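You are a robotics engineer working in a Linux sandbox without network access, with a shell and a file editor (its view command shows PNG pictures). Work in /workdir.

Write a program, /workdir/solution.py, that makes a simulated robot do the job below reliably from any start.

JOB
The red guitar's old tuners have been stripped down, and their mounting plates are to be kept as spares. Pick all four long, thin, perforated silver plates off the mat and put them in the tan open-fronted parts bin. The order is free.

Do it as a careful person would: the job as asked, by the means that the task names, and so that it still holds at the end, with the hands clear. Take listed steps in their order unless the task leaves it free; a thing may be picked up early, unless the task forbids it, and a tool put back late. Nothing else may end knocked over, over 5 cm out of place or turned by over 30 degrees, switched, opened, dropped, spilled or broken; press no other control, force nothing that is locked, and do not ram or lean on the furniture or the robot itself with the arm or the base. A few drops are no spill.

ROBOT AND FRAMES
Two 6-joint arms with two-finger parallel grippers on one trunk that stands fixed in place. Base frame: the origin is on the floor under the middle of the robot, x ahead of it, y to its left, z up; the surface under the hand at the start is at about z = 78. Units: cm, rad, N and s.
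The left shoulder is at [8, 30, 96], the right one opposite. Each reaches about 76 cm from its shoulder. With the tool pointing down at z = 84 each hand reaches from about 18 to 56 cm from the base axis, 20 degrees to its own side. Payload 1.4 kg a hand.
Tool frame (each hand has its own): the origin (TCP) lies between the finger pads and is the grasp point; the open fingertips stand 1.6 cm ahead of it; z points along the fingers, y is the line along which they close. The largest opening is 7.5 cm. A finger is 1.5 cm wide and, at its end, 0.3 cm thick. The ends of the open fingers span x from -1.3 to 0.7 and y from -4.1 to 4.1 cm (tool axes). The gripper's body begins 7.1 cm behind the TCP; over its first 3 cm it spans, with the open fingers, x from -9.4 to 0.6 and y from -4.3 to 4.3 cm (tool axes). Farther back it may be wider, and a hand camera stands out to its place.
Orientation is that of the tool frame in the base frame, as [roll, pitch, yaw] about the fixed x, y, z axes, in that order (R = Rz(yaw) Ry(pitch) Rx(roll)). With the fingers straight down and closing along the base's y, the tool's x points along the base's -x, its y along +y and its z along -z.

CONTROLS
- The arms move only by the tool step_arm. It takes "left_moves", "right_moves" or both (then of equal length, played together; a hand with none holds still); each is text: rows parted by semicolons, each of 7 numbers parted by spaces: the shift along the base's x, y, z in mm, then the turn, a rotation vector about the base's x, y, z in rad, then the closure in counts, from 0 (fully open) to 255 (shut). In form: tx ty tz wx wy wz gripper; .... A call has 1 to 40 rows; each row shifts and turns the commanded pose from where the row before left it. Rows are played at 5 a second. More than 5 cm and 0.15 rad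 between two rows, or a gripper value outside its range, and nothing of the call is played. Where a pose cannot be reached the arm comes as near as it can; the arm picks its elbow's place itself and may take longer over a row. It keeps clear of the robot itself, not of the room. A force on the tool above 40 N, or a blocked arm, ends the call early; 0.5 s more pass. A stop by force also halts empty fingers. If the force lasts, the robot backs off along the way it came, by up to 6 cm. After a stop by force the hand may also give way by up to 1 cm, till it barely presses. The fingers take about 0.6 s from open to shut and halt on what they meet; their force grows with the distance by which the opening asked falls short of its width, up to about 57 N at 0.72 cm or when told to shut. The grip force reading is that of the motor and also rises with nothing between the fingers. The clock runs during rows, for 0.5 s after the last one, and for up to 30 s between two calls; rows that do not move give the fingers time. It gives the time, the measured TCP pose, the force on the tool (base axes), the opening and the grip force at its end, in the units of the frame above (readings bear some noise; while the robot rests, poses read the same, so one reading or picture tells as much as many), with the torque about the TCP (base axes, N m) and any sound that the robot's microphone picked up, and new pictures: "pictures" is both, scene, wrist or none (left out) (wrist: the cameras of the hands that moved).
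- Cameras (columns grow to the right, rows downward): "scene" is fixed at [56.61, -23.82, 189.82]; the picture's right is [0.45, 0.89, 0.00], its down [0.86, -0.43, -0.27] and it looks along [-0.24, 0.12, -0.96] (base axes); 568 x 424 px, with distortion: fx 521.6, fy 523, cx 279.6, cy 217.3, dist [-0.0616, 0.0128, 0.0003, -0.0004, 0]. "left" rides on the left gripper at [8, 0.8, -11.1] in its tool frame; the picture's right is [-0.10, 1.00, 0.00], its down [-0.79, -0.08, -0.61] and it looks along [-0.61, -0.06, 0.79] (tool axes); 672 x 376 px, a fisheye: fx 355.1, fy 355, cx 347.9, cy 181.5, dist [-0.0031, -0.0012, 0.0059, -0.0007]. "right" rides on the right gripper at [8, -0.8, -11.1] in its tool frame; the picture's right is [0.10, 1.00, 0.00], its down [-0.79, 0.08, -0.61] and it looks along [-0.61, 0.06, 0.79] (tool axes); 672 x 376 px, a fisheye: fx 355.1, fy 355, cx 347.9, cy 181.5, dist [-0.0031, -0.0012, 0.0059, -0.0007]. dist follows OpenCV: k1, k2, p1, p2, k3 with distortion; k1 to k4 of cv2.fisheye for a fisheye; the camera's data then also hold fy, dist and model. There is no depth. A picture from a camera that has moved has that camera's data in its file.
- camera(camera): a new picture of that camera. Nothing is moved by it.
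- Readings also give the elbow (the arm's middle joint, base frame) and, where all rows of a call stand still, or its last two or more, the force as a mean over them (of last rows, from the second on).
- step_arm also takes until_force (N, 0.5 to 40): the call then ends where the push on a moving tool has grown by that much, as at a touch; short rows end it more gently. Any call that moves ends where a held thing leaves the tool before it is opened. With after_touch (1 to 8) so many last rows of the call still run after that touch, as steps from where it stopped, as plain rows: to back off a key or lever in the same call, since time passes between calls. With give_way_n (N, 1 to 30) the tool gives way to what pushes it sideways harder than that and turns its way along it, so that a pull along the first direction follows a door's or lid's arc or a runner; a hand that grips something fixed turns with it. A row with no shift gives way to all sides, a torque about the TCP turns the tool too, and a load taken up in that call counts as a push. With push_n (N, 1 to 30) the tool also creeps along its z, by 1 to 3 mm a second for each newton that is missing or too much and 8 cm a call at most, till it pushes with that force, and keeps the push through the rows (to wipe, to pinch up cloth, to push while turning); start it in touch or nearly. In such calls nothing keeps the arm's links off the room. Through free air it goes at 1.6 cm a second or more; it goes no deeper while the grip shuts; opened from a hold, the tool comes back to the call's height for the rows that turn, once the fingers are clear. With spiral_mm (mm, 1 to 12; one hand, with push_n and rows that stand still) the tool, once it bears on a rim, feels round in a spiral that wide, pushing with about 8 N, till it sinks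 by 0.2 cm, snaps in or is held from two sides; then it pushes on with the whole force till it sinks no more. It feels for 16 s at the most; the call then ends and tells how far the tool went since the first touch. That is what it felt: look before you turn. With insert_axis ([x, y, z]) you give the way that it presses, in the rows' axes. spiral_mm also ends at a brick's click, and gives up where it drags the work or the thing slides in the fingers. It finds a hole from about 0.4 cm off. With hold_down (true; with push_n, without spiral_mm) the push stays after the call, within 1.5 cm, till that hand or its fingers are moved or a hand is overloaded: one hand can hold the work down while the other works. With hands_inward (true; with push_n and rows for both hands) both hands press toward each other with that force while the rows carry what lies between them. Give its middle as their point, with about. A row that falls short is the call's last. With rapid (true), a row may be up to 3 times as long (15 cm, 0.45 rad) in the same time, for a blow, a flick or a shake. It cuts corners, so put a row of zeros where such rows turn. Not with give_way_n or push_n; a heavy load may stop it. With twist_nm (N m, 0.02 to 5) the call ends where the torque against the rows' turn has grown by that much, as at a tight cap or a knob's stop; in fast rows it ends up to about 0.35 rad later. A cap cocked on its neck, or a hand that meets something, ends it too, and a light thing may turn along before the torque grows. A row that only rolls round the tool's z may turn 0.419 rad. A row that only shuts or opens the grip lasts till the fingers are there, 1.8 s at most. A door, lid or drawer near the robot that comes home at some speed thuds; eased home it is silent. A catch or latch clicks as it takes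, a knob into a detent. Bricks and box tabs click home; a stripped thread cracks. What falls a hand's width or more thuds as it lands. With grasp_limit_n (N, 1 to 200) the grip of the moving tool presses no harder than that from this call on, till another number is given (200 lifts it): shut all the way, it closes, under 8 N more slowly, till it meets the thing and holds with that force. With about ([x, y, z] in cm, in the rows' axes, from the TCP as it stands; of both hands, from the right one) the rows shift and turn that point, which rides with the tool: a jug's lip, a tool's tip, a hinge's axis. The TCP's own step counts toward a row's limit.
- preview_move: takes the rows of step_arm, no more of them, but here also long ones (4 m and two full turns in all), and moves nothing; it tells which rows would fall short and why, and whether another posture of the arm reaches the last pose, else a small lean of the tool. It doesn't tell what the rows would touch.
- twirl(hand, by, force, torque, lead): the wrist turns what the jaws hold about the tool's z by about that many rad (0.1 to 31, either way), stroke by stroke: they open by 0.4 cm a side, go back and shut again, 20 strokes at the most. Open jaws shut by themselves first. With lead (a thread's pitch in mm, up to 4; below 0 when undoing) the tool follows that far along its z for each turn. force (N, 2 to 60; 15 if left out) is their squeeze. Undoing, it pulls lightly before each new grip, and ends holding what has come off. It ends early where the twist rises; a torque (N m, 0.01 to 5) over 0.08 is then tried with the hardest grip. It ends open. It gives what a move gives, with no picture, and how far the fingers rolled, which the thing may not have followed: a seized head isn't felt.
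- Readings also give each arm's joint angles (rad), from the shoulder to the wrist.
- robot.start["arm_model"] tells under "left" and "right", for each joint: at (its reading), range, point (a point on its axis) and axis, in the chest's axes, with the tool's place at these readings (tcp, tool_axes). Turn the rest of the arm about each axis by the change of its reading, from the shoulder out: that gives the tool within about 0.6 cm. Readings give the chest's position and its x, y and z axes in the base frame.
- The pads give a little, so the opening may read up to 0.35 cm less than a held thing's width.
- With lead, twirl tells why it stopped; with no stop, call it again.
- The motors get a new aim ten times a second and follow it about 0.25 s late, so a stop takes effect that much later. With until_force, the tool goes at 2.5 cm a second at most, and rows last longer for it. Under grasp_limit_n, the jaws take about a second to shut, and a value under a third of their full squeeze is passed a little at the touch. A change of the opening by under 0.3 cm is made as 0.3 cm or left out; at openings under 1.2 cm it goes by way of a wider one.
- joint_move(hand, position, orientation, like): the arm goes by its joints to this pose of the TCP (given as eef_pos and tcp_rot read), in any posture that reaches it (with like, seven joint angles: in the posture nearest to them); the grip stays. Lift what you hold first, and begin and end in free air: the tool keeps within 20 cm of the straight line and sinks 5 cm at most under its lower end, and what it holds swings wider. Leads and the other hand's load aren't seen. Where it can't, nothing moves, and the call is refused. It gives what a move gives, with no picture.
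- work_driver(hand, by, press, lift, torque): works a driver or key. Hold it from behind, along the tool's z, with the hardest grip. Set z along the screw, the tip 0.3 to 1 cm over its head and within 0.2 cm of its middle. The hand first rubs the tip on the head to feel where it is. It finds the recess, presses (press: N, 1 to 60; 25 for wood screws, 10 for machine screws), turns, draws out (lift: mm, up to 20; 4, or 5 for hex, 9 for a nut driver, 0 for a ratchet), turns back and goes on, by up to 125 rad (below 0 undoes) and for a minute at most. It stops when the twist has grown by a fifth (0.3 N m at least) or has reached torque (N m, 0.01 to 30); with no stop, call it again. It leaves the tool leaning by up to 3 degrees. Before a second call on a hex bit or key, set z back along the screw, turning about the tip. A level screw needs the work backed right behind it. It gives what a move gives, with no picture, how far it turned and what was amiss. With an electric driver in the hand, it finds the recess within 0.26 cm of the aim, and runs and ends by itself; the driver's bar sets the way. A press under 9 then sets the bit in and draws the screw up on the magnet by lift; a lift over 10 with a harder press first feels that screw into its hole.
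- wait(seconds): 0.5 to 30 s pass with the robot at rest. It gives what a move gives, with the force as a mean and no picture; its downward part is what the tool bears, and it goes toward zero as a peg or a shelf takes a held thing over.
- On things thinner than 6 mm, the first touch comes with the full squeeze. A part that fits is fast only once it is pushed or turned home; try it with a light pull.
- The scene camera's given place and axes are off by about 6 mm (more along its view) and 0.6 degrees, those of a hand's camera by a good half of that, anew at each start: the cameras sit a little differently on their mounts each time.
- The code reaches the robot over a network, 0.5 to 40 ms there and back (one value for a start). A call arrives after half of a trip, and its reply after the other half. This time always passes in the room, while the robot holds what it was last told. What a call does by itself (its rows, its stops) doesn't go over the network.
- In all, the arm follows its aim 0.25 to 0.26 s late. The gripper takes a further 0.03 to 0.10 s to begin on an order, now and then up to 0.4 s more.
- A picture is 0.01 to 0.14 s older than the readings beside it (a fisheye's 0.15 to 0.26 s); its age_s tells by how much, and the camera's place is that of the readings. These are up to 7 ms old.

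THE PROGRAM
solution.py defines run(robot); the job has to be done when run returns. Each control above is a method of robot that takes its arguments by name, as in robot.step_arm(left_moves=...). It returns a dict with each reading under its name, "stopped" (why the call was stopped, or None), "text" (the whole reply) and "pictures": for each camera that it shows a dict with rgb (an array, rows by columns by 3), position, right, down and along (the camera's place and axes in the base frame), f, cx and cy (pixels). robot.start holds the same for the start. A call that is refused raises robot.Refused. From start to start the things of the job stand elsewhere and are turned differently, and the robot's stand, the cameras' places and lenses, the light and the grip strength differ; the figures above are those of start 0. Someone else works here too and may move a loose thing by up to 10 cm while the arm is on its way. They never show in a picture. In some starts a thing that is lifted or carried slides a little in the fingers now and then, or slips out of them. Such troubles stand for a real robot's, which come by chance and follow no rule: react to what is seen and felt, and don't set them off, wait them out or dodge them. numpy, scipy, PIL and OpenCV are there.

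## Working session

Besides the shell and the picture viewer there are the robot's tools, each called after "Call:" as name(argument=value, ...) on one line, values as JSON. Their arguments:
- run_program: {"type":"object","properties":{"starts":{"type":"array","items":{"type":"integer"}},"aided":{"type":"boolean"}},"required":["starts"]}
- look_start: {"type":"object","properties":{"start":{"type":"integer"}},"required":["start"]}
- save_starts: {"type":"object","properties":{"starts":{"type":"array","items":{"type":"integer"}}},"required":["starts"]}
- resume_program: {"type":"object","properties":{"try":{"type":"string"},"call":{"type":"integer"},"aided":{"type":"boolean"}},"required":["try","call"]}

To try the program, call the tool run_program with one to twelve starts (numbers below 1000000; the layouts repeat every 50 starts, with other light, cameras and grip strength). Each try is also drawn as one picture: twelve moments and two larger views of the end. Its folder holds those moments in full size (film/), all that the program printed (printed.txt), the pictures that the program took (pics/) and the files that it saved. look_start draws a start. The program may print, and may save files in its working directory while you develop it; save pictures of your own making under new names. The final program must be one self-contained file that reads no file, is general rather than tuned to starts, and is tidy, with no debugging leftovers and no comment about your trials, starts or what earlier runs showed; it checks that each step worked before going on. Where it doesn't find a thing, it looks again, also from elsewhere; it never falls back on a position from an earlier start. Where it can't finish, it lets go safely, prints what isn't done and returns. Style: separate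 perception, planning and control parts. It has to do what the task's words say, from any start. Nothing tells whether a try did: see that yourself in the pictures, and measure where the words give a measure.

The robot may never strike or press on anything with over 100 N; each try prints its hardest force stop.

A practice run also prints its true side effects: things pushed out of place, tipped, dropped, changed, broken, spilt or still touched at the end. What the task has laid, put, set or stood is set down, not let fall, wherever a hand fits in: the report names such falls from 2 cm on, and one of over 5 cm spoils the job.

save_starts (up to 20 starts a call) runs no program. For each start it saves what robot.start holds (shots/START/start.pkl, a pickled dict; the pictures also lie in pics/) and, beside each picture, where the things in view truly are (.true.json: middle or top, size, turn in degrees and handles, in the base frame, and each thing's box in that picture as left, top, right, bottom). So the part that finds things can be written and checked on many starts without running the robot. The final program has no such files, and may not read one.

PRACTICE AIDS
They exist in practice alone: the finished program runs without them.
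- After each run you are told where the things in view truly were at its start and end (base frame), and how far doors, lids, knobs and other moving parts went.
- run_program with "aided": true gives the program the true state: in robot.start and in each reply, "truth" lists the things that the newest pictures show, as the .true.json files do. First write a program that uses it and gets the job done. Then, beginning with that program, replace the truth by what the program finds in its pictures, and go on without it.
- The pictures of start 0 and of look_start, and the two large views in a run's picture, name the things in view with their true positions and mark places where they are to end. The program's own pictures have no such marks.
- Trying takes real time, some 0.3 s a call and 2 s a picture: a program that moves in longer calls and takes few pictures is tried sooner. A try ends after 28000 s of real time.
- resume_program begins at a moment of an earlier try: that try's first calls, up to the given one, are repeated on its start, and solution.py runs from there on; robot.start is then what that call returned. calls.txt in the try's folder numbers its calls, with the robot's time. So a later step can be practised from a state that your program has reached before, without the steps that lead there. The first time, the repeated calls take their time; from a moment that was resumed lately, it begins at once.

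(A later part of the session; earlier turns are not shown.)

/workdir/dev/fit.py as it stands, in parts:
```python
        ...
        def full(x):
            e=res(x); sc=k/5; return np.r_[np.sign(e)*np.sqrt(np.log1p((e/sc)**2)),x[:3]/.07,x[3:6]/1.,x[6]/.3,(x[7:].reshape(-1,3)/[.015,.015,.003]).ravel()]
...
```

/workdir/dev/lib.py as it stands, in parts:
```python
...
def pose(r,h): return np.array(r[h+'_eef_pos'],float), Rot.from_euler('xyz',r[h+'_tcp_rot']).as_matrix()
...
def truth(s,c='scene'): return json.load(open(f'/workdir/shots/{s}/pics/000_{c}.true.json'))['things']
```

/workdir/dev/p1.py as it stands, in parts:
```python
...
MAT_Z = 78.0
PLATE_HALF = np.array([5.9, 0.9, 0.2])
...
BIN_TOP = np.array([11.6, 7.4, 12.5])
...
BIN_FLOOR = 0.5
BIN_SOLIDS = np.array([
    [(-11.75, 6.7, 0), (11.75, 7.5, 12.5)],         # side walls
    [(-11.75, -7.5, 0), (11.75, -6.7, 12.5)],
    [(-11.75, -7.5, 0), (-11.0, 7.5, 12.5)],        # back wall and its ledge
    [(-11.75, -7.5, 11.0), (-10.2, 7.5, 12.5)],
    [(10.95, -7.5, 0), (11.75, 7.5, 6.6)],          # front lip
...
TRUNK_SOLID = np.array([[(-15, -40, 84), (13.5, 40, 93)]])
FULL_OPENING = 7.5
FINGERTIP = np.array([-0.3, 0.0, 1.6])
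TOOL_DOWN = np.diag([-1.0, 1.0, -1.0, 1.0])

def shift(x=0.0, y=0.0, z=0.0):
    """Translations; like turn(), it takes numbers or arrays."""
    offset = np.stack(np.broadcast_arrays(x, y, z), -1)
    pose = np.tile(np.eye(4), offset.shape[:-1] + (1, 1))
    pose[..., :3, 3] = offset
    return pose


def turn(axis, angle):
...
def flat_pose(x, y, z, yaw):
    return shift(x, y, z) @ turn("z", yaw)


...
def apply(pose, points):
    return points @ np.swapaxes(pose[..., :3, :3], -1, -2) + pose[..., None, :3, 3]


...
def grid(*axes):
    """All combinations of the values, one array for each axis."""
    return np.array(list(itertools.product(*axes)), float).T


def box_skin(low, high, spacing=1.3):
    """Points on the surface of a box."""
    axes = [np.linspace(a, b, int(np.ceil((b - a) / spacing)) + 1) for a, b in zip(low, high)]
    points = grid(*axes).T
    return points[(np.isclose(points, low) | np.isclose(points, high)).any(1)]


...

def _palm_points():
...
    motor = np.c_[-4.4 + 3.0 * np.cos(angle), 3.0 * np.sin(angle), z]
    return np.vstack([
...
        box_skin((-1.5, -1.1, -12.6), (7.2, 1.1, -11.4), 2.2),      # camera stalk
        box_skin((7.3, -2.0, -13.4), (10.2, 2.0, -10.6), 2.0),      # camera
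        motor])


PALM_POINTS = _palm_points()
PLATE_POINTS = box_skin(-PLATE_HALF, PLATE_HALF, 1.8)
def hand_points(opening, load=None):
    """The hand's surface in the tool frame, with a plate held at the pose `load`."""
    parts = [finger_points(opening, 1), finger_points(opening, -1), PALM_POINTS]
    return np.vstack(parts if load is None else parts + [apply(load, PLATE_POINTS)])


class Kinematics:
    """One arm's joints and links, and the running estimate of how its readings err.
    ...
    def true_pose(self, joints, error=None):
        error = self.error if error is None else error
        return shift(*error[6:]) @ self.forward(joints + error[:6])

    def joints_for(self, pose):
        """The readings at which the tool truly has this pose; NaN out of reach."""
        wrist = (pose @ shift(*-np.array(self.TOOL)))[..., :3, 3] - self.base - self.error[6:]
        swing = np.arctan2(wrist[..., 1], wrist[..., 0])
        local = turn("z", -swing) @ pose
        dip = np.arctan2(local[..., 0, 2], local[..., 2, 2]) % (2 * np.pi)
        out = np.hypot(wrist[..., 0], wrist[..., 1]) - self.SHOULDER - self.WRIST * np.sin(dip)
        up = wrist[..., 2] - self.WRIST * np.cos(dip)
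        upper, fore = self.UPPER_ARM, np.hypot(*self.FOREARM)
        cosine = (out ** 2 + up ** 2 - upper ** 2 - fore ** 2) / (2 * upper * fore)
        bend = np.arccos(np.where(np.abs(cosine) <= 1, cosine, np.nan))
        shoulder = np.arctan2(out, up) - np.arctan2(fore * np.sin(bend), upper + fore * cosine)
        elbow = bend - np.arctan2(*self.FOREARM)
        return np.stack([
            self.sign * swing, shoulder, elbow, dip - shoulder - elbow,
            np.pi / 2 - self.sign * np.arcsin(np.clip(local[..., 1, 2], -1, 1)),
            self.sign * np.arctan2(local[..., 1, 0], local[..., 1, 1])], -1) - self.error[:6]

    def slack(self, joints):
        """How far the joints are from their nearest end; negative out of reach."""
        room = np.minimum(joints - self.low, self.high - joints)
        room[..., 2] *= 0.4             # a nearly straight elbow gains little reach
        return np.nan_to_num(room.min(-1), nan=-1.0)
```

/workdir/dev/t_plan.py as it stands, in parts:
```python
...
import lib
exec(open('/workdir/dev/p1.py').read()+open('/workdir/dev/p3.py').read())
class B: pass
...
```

```bash
cd /workdir
python3 - <<'E'
s=open('dev/p1.py').read()
a=s.index("def _palm_points():"); b=s.index("PALM_POINTS = ")
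s=s[:a]+'''def _palm_points():
    angle, z = grid(np.arange(10) * np.pi / 5, np.arange(-19.0, -10.0, 1.9))
    motor = np.c_[-4.4 + 3.0 * np.cos(angle), 3.0 * np.sin(angle), z]
    camera = apply(shift(8.75, 0, -12.05) @ turn("y", -0.66),
                   box_skin((-1.15, -2.0, -1.15), (1.15, 2.0, 1.15), 2.0))
    stalk = np.c_[grid(np.arange(-1.0, 8.0, 1.2), (-1.0, 1.0), (-11.5,)).T]
    return np.vstack([box_skin((-9.4, -4.3, -10.1), (0.6, 4.3, -7.1), 1.5),
                      box_skin((-9.4, -1.8, -12.0), (-7.4, 1.8, -10.1), 2.0),
                      motor, camera, stalk])


'''+s[b:]
s=s.replace("stalk = np.c_[grid(np.arange(-1.0, 8.0, 1.2), (-1.0, 1.0), (-11.5,)).T]","stalk = grid(np.arange(-1.0, 8.0, 1.2), (-1.0, 1.0), (-11.5,)).T")
s=s.replace("""        \"\"\"The readings at which the tool truly has this pose; NaN out of reach.\"\"\"""","""        \"\"\"The readings at which the tool truly has this pose; stretched out if it is too far.\"\"\"""")
s=s.replace("""        cosine = (out ** 2 + up ** 2 - upper ** 2 - fore ** 2) / (2 * upper * fore)
        bend = np.arccos(np.where(np.abs(cosine) <= 1, cosine, np.nan))
""","""        cosine = np.clip((out ** 2 + up ** 2 - upper ** 2 - fore ** 2) / (2 * upper * fore), -1, 1)
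        bend = np.arccos(cosine)
""")
a=s.index("    def slack(self")
s=s[:a]+'''    def slacks(self, joints):
        """How far each joint is from its nearer end."""
        slacks = np.minimum(joints - self.low, self.high - joints)
        slacks[..., 2] *= 0.4           # a nearly straight elbow has little reach left to give
        return slacks

    def slack_at(self, poses):
        return self.slacks(self.joints_for(poses)).min(-1)

'''
s=s.replace("FINGERTIP = np.array([-0.3, 0.0, 1.6])","FINGERTIP = np.array([-0.3, 0.0, 1.6])\nCAMERA_IN_TOOL = np.array([8.0, 0.0, -11.1])")
open('dev/p1.py','w').write(s)
E
cat > dev/p3.py <<'E'

# =============================================================================
# Planning
# =============================================================================

PINCH_OPENING = 3.6
RELEASE_OPENING = 2.8
RAKE_OPENING = 4.5
LEAST_ROOM = 0.55               # between the hand and the bin, in any planned pose
LEAST_SLACK = 0.05              # between a joint and its end
TRAVEL_Z = MAT_Z + BIN_TOP[2] + 2.0
LAYING_X = 4.25                 # where a plate's middle goes, in the bin's frame

# For bending paths, the bin's walls are thickened on the side away from the hand.
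BIN_FROM_OUTSIDE = np.array([[(-11.75, -7.5, -20), (11.75, 7.5, 12.5)]])
BIN_FROM_INSIDE = BIN_SOLIDS + np.array([
    [(-6, 0, -9), (0, 6, 0)], [(-6, -6, -9), (0, 0, 0)], [(-6, 0, -9), (0, 0, 0)],
    [(-6, 0, 0), (0, 0, 0)], [(0, 0, -9), (1, 0, 0)], [(0, 0, -9), (0, 0, 0)]])


@dataclass
class Touch:
    """How a hand goes down at a lying plate. Tool poses are in the plate's frame."""
    side: str
    opening: float
    down: np.ndarray
    hover: np.ndarray           # where the hand looks at the plate first
    cost: float
    stroke: np.ndarray = None   # for raking: where the fingertips then slide to


def fingertips_at(pitch, roll):
    """Tool poses with the fingertips on the origin, the fingers leaning by pitch and roll."""
    return turn("x", roll) @ turn("y", -pitch) @ TOOL_DOWN @ shift(*-FINGERTIP)


def heading_of(pose):
    """A turn about the vertical whose x points the way that the hand's camera faces."""
    return turn("z", np.arctan2(-pose[..., 0, 1], pose[..., 1, 1]))


def shortfall(value, wanted):
    """A cost that rises from 0 where the value is as wanted to 1 where it is zero."""
    return np.clip(1 - value / wanted, 0, None) ** 2


def box_distances(points, boxes):
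    """Each point's distance from the nearest box; negative inside it."""
    coordinates = [np.ascontiguousarray(points[..., k], np.float32) for k in range(3)]
    nearest = np.inf
    for low, high in boxes.astype(np.float32):
        x, y, z = (np.maximum(a - v, v - b) for a, b, v in zip(low, high, coordinates))
        outside = np.sqrt(np.maximum(x, 0) ** 2 + np.maximum(y, 0) ** 2 + np.maximum(z, 0) ** 2)
        nearest = np.minimum(nearest, outside + np.minimum(np.maximum(np.maximum(x, y), z), 0))
    return nearest


def room_around(bench, poses, points):
    """For each tool pose, the room between the points and the bin or the robot's trunk."""
    to_bin = box_distances(apply(np.linalg.inv(bench.bin) @ poses, points), BIN_SOLIDS)
    to_trunk = box_distances(apply(poses, points[::4]), TRUNK_SOLID)
    return np.minimum(to_bin.min(-1), to_trunk.min(-1) - 1.5)


def lowest_z(poses, points):
    return (poses[..., 2, :3] @ points.T).min(-1) + poses[..., 2, 3]


def densify(path, parts=3):
    """A joint path with more waypoints."""
    steps = np.linspace(0, len(path) - 1, parts * (len(path) - 1) + 1)
    return np.stack([np.interp(steps, np.arange(len(path)), q) for q in path.T], 1)


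def cheapest(prices, extra_cost, patience):
    """The index and total of the best option; extra_cost(index) is only worked out as needed."""
    best, best_total = None, np.inf
    for index in np.argsort(prices)[:patience]:
        if prices[index] >= best_total:
            break
        total = prices[index] + extra_cost(index)
        if total < best_total:
            best, best_total = index, total
    return best, best_total


# ---- Ways between a low pose and the free air above the bin -----------------

def bend_climb(arm, bench, start, points, wanted, solids, start_misses):
    """A smooth joint path from near `start` to travel height that keeps the wanted room.

    start_misses(poses) gives the residuals that the path's first pose is held by.
    """
    count = 10
    rise = np.linspace(0, max(TRAVEL_Z - lowest_z(start, points), 0.5), count)
    path = np.clip(arm.joints_for(shift(z=rise) @ start), arm.low + 0.15, arm.high - 0.15)
    markers = np.array([FINGERTIP, CAMERA_IN_TOOL, (-9.4, 4.3, -7.1), (-9.4, -4.3, -7.1)])
    stiffness = np.vstack([0.08 * np.diff(np.eye(count), 1, 0), 0.3 * np.diff(np.eye(count), 2, 0)])
    to_bin = np.linalg.inv(bench.bin)

    def terms(paths):
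        poses = arm.true_pose(paths)
        lack = np.clip(wanted - box_distances(apply(to_bin @ poses, points), solids), 0, None)
        trunk = np.clip(3.0 - box_distances(apply(poses, markers), TRUNK_SOLID), 0, None)
        tight = np.clip(0.2 - arm.slacks(paths), 0, None)
        first = start_misses(poses[:, 0])
        ends = np.zeros(paths.shape[:2] + first.shape[-1:])
        ends[:, 0] = first
        ends[:, -1, 0] = 3 * np.clip(TRAVEL_Z - lowest_z(poses[:, -1], points), 0, None)
        local = np.concatenate([0.1 * lack + 0.12 * lack ** 2, trunk, 40 * tight ** 2, ends], -1)
        return local, apply(poses, markers).reshape(*paths.shape[:2], -1)

    def cost_of(candidate):
        local, marks = terms(candidate[None])
        return (local ** 2).sum() + ((stiffness @ marks[0]) ** 2).sum()

    cost, damping, probe = cost_of(path), 20.0, 1e-3
    coupling = stiffness.T @ stiffness
    for _ in range(40):
        local, marks = terms(path + probe * np.vstack([np.zeros(6), np.eye(6)])[:, None])
        d_local, d_marks = (((v[1:] - v[0]) / probe).transpose(1, 0, 2) for v in (local, marks))
        hessian = np.einsum("kl,kim,ljm->kilj", coupling, d_marks, d_marks, optimize=True)
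        hessian[range(count), :, range(count)] += d_local @ d_local.transpose(0, 2, 1)
        hessian = hessian.reshape(6 * count, -1)
        slope = (d_local @ local[0][..., None] + d_marks @ (coupling @ marks[0])[..., None]).ravel()
        for _ in range(6):
            step = np.linalg.solve(hessian + damping * np.eye(len(slope)), -slope).reshape(-1, 6)
            gain = cost - cost_of(path + step)
            damping *= 0.4 if gain > 0 else 5.0
            if gain > 0:
                path, cost = path + step, cost - gain
                break
        if gain < 0.002 * cost:
            break
    return path, cost


def plan_climb(arm, bench, start, points, inside=False):
    """A joint path from this very pose up to travel height, or None."""
    if lowest_z(start, points) >= TRAVEL_Z - 0.5:
        return arm.joints_for(start[None])
    markers = np.array([FINGERTIP, CAMERA_IN_TOOL, (-9.4, 4.3, -7.1)])
    path, _ = bend_climb(
        arm, bench, start, points, 2.5, BIN_FROM_INSIDE if inside else BIN_FROM_OUTSIDE,
        lambda poses: 10 * (apply(poses, markers) - apply(start, markers)).reshape(len(poses), -1))
    room = room_around(bench, arm.true_pose(densify(path)), points)
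    clear = room.min() >= min(LEAST_ROOM, room[0]) - 0.2 and arm.slacks(path[1:]).min() > 0.02
    return path if clear else None


def plan_crossing(arm, first, last, points):
    """A joint path between two postures at travel height that doesn't sag on the way."""
    share = np.linspace(0, 1, 17)[:, None]
    floor = min(TRAVEL_Z, lowest_z(arm.true_pose(np.array([first, last])), points).min()) - 0.3
    for arch in np.arange(0, 0.7, 0.03):
        path = first + share * (last - first) - arch * np.sin(np.pi * share) * np.eye(6)[1]
        if lowest_z(arm.true_pose(path), points).min() >= floor:
            break
    return path


# ---- Laying a plate in the bin ----------------------------------------------

@dataclass
class Laying:
    """Tool poses in the bin's frame, from resting the plate on the floor up to travel height."""
    way: np.ndarray
    cost: float


def plan_laying(arm, bench, load, lane=0.0):
    """How to lay the plate held at `load` (tool frame) in the free front of the bin, or None."""
    hand, plate = hand_points(RELEASE_OPENING), apply(load, PLATE_POINTS)
    points = np.vstack([hand, plate])
    wanted = np.full((10, len(points)), 2.2)
    wanted[:, len(hand):] = np.minimum(np.linspace(0.7, 4.0, 10), 1.6)[:, None]
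    to_bin = np.linalg.inv(bench.bin)

    def misses(poses):
        lying = to_bin @ poses @ load
        return np.stack([
            4 * (lowest_z(lying, PLATE_POINTS) - BIN_FLOOR), 1.6 * (lying[:, 0, 3] - LAYING_X),
            0.3 * (lying[:, 1, 3] - lane), 9 * lying[:, 2, 0], 2 * lying[:, 2, 1],
            1.5 * lying[:, 1, 0]], -1)

    best = None
    for end in (0, np.pi):
        rest = bench.bin @ flat_pose(LAYING_X, lane, BIN_FLOOR + PLATE_HALF[2], end) \
            @ np.linalg.inv(load)
        if arm.slacks(arm.joints_for(rest))[5] < -0.3:
            continue
        path, cost = bend_climb(arm, bench, rest, points, wanted, BIN_FROM_INSIDE, misses)
        poses = arm.true_pose(densify(path))
        lying = to_bin @ poses[0] @ load
        possible = (arm.slacks(path).min() >= LEAST_SLACK / 2
                    and room_around(bench, poses, hand).min() >= LEAST_ROOM
                    and room_around(bench, poses, plate).min() >= 0.2
                    and lying[2, 3] - BIN_FLOOR < 1.6 and lying[0, 3] > 2.5
                    and lowest_z(poses[-1], points) > TRAVEL_Z - 0.7)
        if possible and (best is None or cost < best.cost):
            best = Laying(to_bin @ arm.true_pose(path), cost)
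    return best

E
cat > dev/t_lay.py <<'E'
import sys,time; sys.path.insert(0,'/workdir/dev')
import lib
exec(open('/workdir/dev/p1.py').read()+open('/workdir/dev/p3.py').read())
class B: pass
for s in map(int,sys.argv[1:]):
    st=lib.load(s); T=lib.truth(s); arms={h:Kinematics(st,h) for h in('left','right')}
    b=[t for t in T if t['name']=='parts bin'][0]; bench=B(); bench.bin=flat_pose(*b['centre'][:2],78,np.radians(b['yaw']-90)); t0=time.time()
    for al in (-3.6,0,2,3.6):
      o=[]
      for h,arm in arms.items():
        for p in (-8,5,15,25,33,40):
            load=np.linalg.inv(shift(al,0,-.2)@fingertips_at(np.radians(p),0)); L=plan_laying(arm,bench,load)
            o.append('    -   ' if L is None else '%4.1f/%3.1f'%(L.cost,room_around(bench,bench.bin@L.way,hand_points(2.8)).min()))
        o.append('|')
      print(s,'%4.1f'%al,' '.join(o),flush=True)
    print(round((time.time()-t0)/48,2),'s each')
E
cd dev; export OMP_NUM_THREADS=1; (python3 t_lay.py 14 15 4 > /tmp/a.txt &  python3 t_lay.py 6 9 5 > /tmp/b.txt; wait); cat /tmp/a.txt /tmp/b.txt
```

```text
14 -3.6  0.6/2.2  0.7/1.7  1.6/1.3  3.3/0.9     -        -    |  0.7/2.1  0.7/1.7  1.6/1.3  3.3/0.9     -        -    |
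14  0.0  3.8/1.7  0.7/2.2  0.6/2.3  0.6/2.3  0.7/1.6  1.5/1.3 |  0.7/2.1  0.6/2.3  0.6/2.3  0.6/2.3  0.7/1.6  1.5/1.3 |
14  2.0     -     0.7/2.1  0.6/2.3  0.6/2.3  0.6/2.3  0.6/2.0 |  0.8/1.5  0.6/2.1  0.6/2.3  0.6/2.3  0.6/2.3  0.6/2.0 |
14  3.6     -     1.0/1.4  0.7/1.7  0.6/2.2  0.7/2.1  1.0/1.6 |  2.2/1.3  0.9/1.3  0.7/1.7  0.6/2.2  0.7/2.1  1.0/1.6 |
0.03 s each
15 -3.6     -     6.7/1.3     -        -        -        -    |     -    25.5/7.4 34.5/6.1 27.9/7.2     -    54.2/0.9 |
15  0.0     -        -        -        -        -        -    | 26.2/6.6 26.4/6.5 27.6/6.7     -    70.8/6.5     -    |
15  2.0     -        -        -        -        -        -    | 24.2/6.8 26.9/7.0 25.1/6.8     -        -        -    |
15  3.6     -        -        -        -     1.4/1.4  1.4/1.3 | 23.9/7.1 24.8/6.9 24.6/5.0 25.3/7.0 33.4/6.5     -    |
0.08 s each
4 -3.6  4.9/0.6     -        -        -        -        -    |     -        -        -        -        -        -    |
4  0.0     -     4.1/1.1  2.3/0.7     -        -        -    |     -        -        -        -        -        -    |
4  2.0     -        -     1.8/1.6  1.2/1.2  1.6/1.1  2.9/0.7 |     -        -        -        -        -        -    |
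4  3.6     -        -     4.6/1.1  1.0/1.5  0.8/1.5  1.3/1.3 |     -        -        -        -        -     2.0/0.9 |
0.05 s each
6 -3.6     -        -        -        -        -        -    |     -     4.4/1.6  1.8/1.2  3.5/0.9     -        -    |
6  0.0  1.6/1.3     -        -        -        -        -    |  3.0/0.7     -     1.6/1.2  0.7/2.1  0.8/1.6  1.5/1.3 |
6  2.0  3.6/1.0  1.9/1.2     -        -     2.3/1.0  2.6/0.7 |  4.2/0.7 50.2/3.5  1.6/0.7  1.7/1.1  1.0/2.0  0.7/2.0 |
6  3.6  5.5/1.0     -    23.7/4.6     -     1.2/1.5  1.6/1.3 |     -    41.0/5.8 40.6/5.9  2.2/0.8  0.9/2.0  1.1/1.6 |
0.1 s each
9 -3.6  3.2/1.0  2.4/0.8  3.5/0.7     -        -        -    | 28.5/7.2 27.2/6.4     -        -        -        -    |
9  0.0     -     2.5/1.4  1.4/1.0     -        -        -    |     -    26.2/6.6     -        -        -        -    |
9  2.0     -     3.7/1.3  1.1/1.5  0.9/1.4  1.5/1.1  2.4/0.7 |     -    31.7/6.8     -        -    25.3/6.6     -    |
9  3.6     -        -     2.6/0.9  7.3/1.2  0.7/1.6  1.3/1.3 | 31.7/6.6     -        -        -        -    25.4/6.6 |
0.05 s each
5 -3.6  3.5/0.9  2.5/0.7  3.9/0.6     -        -        -    |     -     1.1/1.4  3.1/0.8     -        -        -    |
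5  0.0     -     3.1/1.4  1.5/0.9     -        -        -    |  7.4/0.9  1.0/1.4  1.0/1.1     -        -        -    |
5  2.0     -        -     1.3/1.5  1.9/1.5  1.5/1.1  2.4/0.7 |     -     1.9/1.1  1.0/1.5  0.8/1.4  1.4/1.1  2.4/0.7 |
5  3.6     -        -     2.4/1.1  0.9/1.4  0.7/1.6  1.3/1.3 |     -     3.6/0.8  1.8/0.9  0.8/1.5  0.7/1.6  1.3/1.3 |
0.04 s each
```

```bash
cd /workdir; ls; ls dev; cat dev/p1.py
```

```text
dev
pics
runs
shots
solution.py
start0
a.png
b.png
dims.py
exp1.py
exp2.py
exp3.py
exp4.py
fit.py
lib.py
m0.png
m1.png
model.py
mont.py
p1.py
p3.py
shape.py
t_hand.py
t_lay.py
t_plan.py
"""Pick the four tuner plates off the mat and lay them in the parts bin.

Units are cm, rad and N. Poses are 4 x 4 matrices in the base frame.

Models      shapes of the plate, the bin and the hand; the arm's kinematics
Perception  finds the bin and the plates, and where each hand truly is
Planning    chooses a hand, a pinch, a place in the bin and clear ways between
Control     plays the plans, and checks every step before it goes on
"""
import itertools
from dataclasses import dataclass, field, replace

import cv2
import numpy as np
from scipy.optimize import least_squares, minimize
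from scipy.spatial.transform import Rotation

# =============================================================================
# Models
# =============================================================================

PLATE_COUNT = 4
MAT_Z = 78.0
PLATE_HALF = np.array([5.9, 0.9, 0.2])
PLATE_Z = MAT_Z + PLATE_HALF[2]
PLATE_HOLES = (-3.6, 0.0, 3.6)
PLATE_HALF_OUTLINE = np.array([
    (5.78, 0.0), (5.9, 0.3), (5.8, 0.66), (5.5, 0.86), (4.95, 0.88), (4.82, 0.62), (4.38, 0.62),
    (4.24, 0.9), (1.36, 0.89), (1.22, 0.62), (0.78, 0.62), (0.64, 0.9), (-2.24, 0.89),
    (-2.38, 0.62), (-2.82, 0.62), (-2.96, 0.9), (-5.0, 0.88), (-5.5, 0.84), (-5.8, 0.66),
    (-5.9, 0.3)])

# The bin's frame lies on the mat under its middle, with x toward the open front.
BIN_TOP = np.array([11.6, 7.4, 12.5])
BIN_FOOT = np.array([11.25, 6.85, 0.0])
BIN_LIP = 6.4
BIN_FLOOR = 0.5
BIN_SOLIDS = np.array([
    [(-11.75, 6.7, 0), (11.75, 7.5, 12.5)],         # side walls
    [(-11.75, -7.5, 0), (11.75, -6.7, 12.5)],
    [(-11.75, -7.5, 0), (-11.0, 7.5, 12.5)],        # back wall and its ledge
    [(-11.75, -7.5, 11.0), (-10.2, 7.5, 12.5)],
    [(10.95, -7.5, 0), (11.75, 7.5, 6.6)],          # front lip
    [(-11.0, -6.7, 0), (-2.4, 6.7, 3.2)]])          # the parts kept at the back
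TRUNK_SOLID = np.array([[(-15, -40, 84), (13.5, 40, 93)]])

FULL_OPENING = 7.5
FINGERTIP = np.array([-0.3, 0.0, 1.6])
CAMERA_IN_TOOL = np.array([8.0, 0.0, -11.1])
TOOL_DOWN = np.diag([-1.0, 1.0, -1.0, 1.0])


def shift(x=0.0, y=0.0, z=0.0):
    """Translations; like turn(), it takes numbers or arrays."""
    offset = np.stack(np.broadcast_arrays(x, y, z), -1)
    pose = np.tile(np.eye(4), offset.shape[:-1] + (1, 1))
    pose[..., :3, 3] = offset
    return pose


def turn(axis, angle):
    i, j = {"x": (1, 2), "y": (2, 0), "z": (0, 1)}[axis]
    pose = np.tile(np.eye(4), np.shape(angle) + (1, 1))
    pose[..., i, i] = pose[..., j, j] = np.cos(angle)
    pose[..., j, i] = np.sin(angle)
    pose[..., i, j] = -np.sin(angle)
    return pose


def make_pose(rotation, position):
    pose = shift(*position)
    pose[:3, :3] = rotation
    return pose


def flat_pose(x, y, z, yaw):
    return shift(x, y, z) @ turn("z", yaw)


def yaw_of(pose):
    return np.arctan2(pose[..., 1, 0], pose[..., 0, 0])


def apply(pose, points):
    return points @ np.swapaxes(pose[..., :3, :3], -1, -2) + pose[..., None, :3, 3]


def nudge(pose, step):
    """The pose shifted by step[:3] and turned about its origin by the vector step[3:]."""
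    return make_pose(Rotation.from_rotvec(step[3:]).as_matrix() @ pose[:3, :3],
                     pose[:3, 3] + step[:3])


def step_between(first, second):
    """The inverse of nudge()."""
    rotation = Rotation.from_matrix(second[:3, :3] @ first[:3, :3].T)
    return np.r_[second[:3, 3] - first[:3, 3], rotation.as_rotvec()]


def gap_between(first, second):
    step = step_between(first, second)
    return np.linalg.norm(step[:3]), np.linalg.norm(step[3:])


def straight_way(first, second, length=2.0, angle=0.1):
    """Evenly spaced poses after the first, up to and with the second."""
    distance, rotation = gap_between(first, second)
    count = max(1, int(np.ceil(max(distance / length, rotation / angle))))
    step = step_between(first, second)
    return np.array([nudge(first, step * k / count) for k in range(1, count + 1)])


def grid(*axes):
    """All combinations of the values, one array for each axis."""
    return np.array(list(itertools.product(*axes)), float).T


def box_skin(low, high, spacing=1.3):
    """Points on the surface of a box."""
    axes = [np.linspace(a, b, int(np.ceil((b - a) / spacing)) + 1) for a, b in zip(low, high)]
    points = grid(*axes).T
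    return points[(np.isclose(points, low) | np.isclose(points, high)).any(1)]


def finger_points(opening, side):
    """Points on the back of one finger (side is 1 or -1), in the tool frame."""
    points = []
    for z, rear, front, thickness in [
            (1.6, -0.75, 0.15, 0.3), (0.8, -1.3, 0.3, 0.5), (-0.3, -2.2, 0.4, 0.9),
            (-1.6, -3.3, 0.5, 1.3), (-2.8, -4.4, 0.6, 1.7), (-3.9, -5.7, 0.7, 2.1),
            (-4.7, -7.3, 0.8, 2.4), (-5.5, -9.3, 0.8, 2.6), (-6.5, -9.3, 0.8, 2.6)]:
        along = np.linspace(rear, front, int(np.ceil((front - rear) / 1.3)) + 1)
        points += [(x, side * (opening / 2 + thickness), z) for x in along]
        points += [(x, side * opening / 2, z) for x in (rear, front)]
    return np.array(points)


def _palm_points():
    angle, z = grid(np.arange(10) * np.pi / 5, np.arange(-19.0, -10.0, 1.9))
    motor = np.c_[-4.4 + 3.0 * np.cos(angle), 3.0 * np.sin(angle), z]
    camera = apply(shift(8.75, 0, -12.05) @ turn("y", -0.66),
                   box_skin((-1.15, -2.0, -1.15), (1.15, 2.0, 1.15), 2.0))
    stalk = grid(np.arange(-1.0, 8.0, 1.2), (-1.0, 1.0), (-11.5,)).T
    return np.vstack([box_skin((-9.4, -4.3, -10.1), (0.6, 4.3, -7.1), 1.5),
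                      box_skin((-9.4, -1.8, -12.0), (-7.4, 1.8, -10.1), 2.0),
                      motor, camera, stalk])


PALM_POINTS = _palm_points()
PLATE_POINTS = box_skin(-PLATE_HALF, PLATE_HALF, 1.8)


def hand_points(opening, load=None):
    """The hand's surface in the tool frame, with a plate held at the pose `load`."""
    parts = [finger_points(opening, 1), finger_points(opening, -1), PALM_POINTS]
    return np.vstack(parts if load is None else parts + [apply(load, PLATE_POINTS)])


class Kinematics:
    """One arm's joints and links, and the running estimate of how its readings err.

    The true tool pose is forward(readings + error[:6]), shifted by error[6:].
    """

    SHOULDER, UPPER_ARM, FOREARM, WRIST = 2.0, 26.4, (-6.0, 24.5), 7.4
    TOOL = (4.4, 0.0, 16.63)
    ELBOW_MIN = 0.5                     # below this the arm is all but stretched out
    ERROR_SPREAD = np.array([0.015, 0.02, 0.03, 0.06, 0.06, 0.06, 1.0, 1.0, 0.7])
    ERROR_DRIFT = np.array([0.002, 0.002, 0.003, 0.012, 0.012, 0.012, 0.15, 0.15, 0.15])

    def __init__(self, start, side):
        model = start["arm_model"][side]
        self.base = np.array(start["chest position"]) + [*model["point"][0][:2], 0.0]
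        self.sign = np.sign(model["axis"][0][2])
        self.low, self.high = np.delete(np.array(model["range"]), 2, 0).T
        self.low[2] = self.ELBOW_MIN
        self.error = np.zeros(9)
        self.covariance = np.diag(self.ERROR_SPREAD ** 2)

    def forward(self, joints):
        q = np.moveaxis(np.asarray(joints), -1, 0)
        return (shift(*self.base) @ turn("z", self.sign * q[0]) @ shift(x=self.SHOULDER)
                @ turn("y", q[1]) @ shift(z=self.UPPER_ARM)
                @ turn("y", q[2]) @ shift(x=self.FOREARM[0], z=self.FOREARM[1])
                @ turn("y", q[3]) @ shift(z=self.WRIST)
                @ turn("x", self.sign * (q[4] - np.pi / 2)) @ turn("z", self.sign * q[5])
                @ shift(*self.TOOL))

    def true_pose(self, joints, error=None):
        error = self.error if error is None else error
        return shift(*error[6:]) @ self.forward(joints + error[:6])

    def joints_for(self, pose):
        """The readings at which the tool truly has this pose; stretched out if it is too far."""
        wrist = (pose @ shift(*-np.array(self.TOOL)))[..., :3, 3] - self.base - self.error[6:]
        swing = np.arctan2(wrist[..., 1], wrist[..., 0])
        local = turn("z", -swing) @ pose
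        dip = np.arctan2(local[..., 0, 2], local[..., 2, 2]) % (2 * np.pi)
        out = np.hypot(wrist[..., 0], wrist[..., 1]) - self.SHOULDER - self.WRIST * np.sin(dip)
        up = wrist[..., 2] - self.WRIST * np.cos(dip)
        upper, fore = self.UPPER_ARM, np.hypot(*self.FOREARM)
        cosine = np.clip((out ** 2 + up ** 2 - upper ** 2 - fore ** 2) / (2 * upper * fore), -1, 1)
        bend = np.arccos(cosine)
        shoulder = np.arctan2(out, up) - np.arctan2(fore * np.sin(bend), upper + fore * cosine)
        elbow = bend - np.arctan2(*self.FOREARM)
        return np.stack([
            self.sign * swing, shoulder, elbow, dip - shoulder - elbow,
            np.pi / 2 - self.sign * np.arcsin(np.clip(local[..., 1, 2], -1, 1)),
            self.sign * np.arctan2(local[..., 1, 0], local[..., 1, 1])], -1) - self.error[:6]

    def slacks(self, joints):
        """How far each joint is from its nearer end."""
        slacks = np.minimum(joints - self.low, self.high - joints)
        slacks[..., 2] *= 0.4           # a nearly straight elbow has little reach left to give
        return slacks

    def slack_at(self, poses):
        return self.slacks(self.joints_for(poses)).min(-1)
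```

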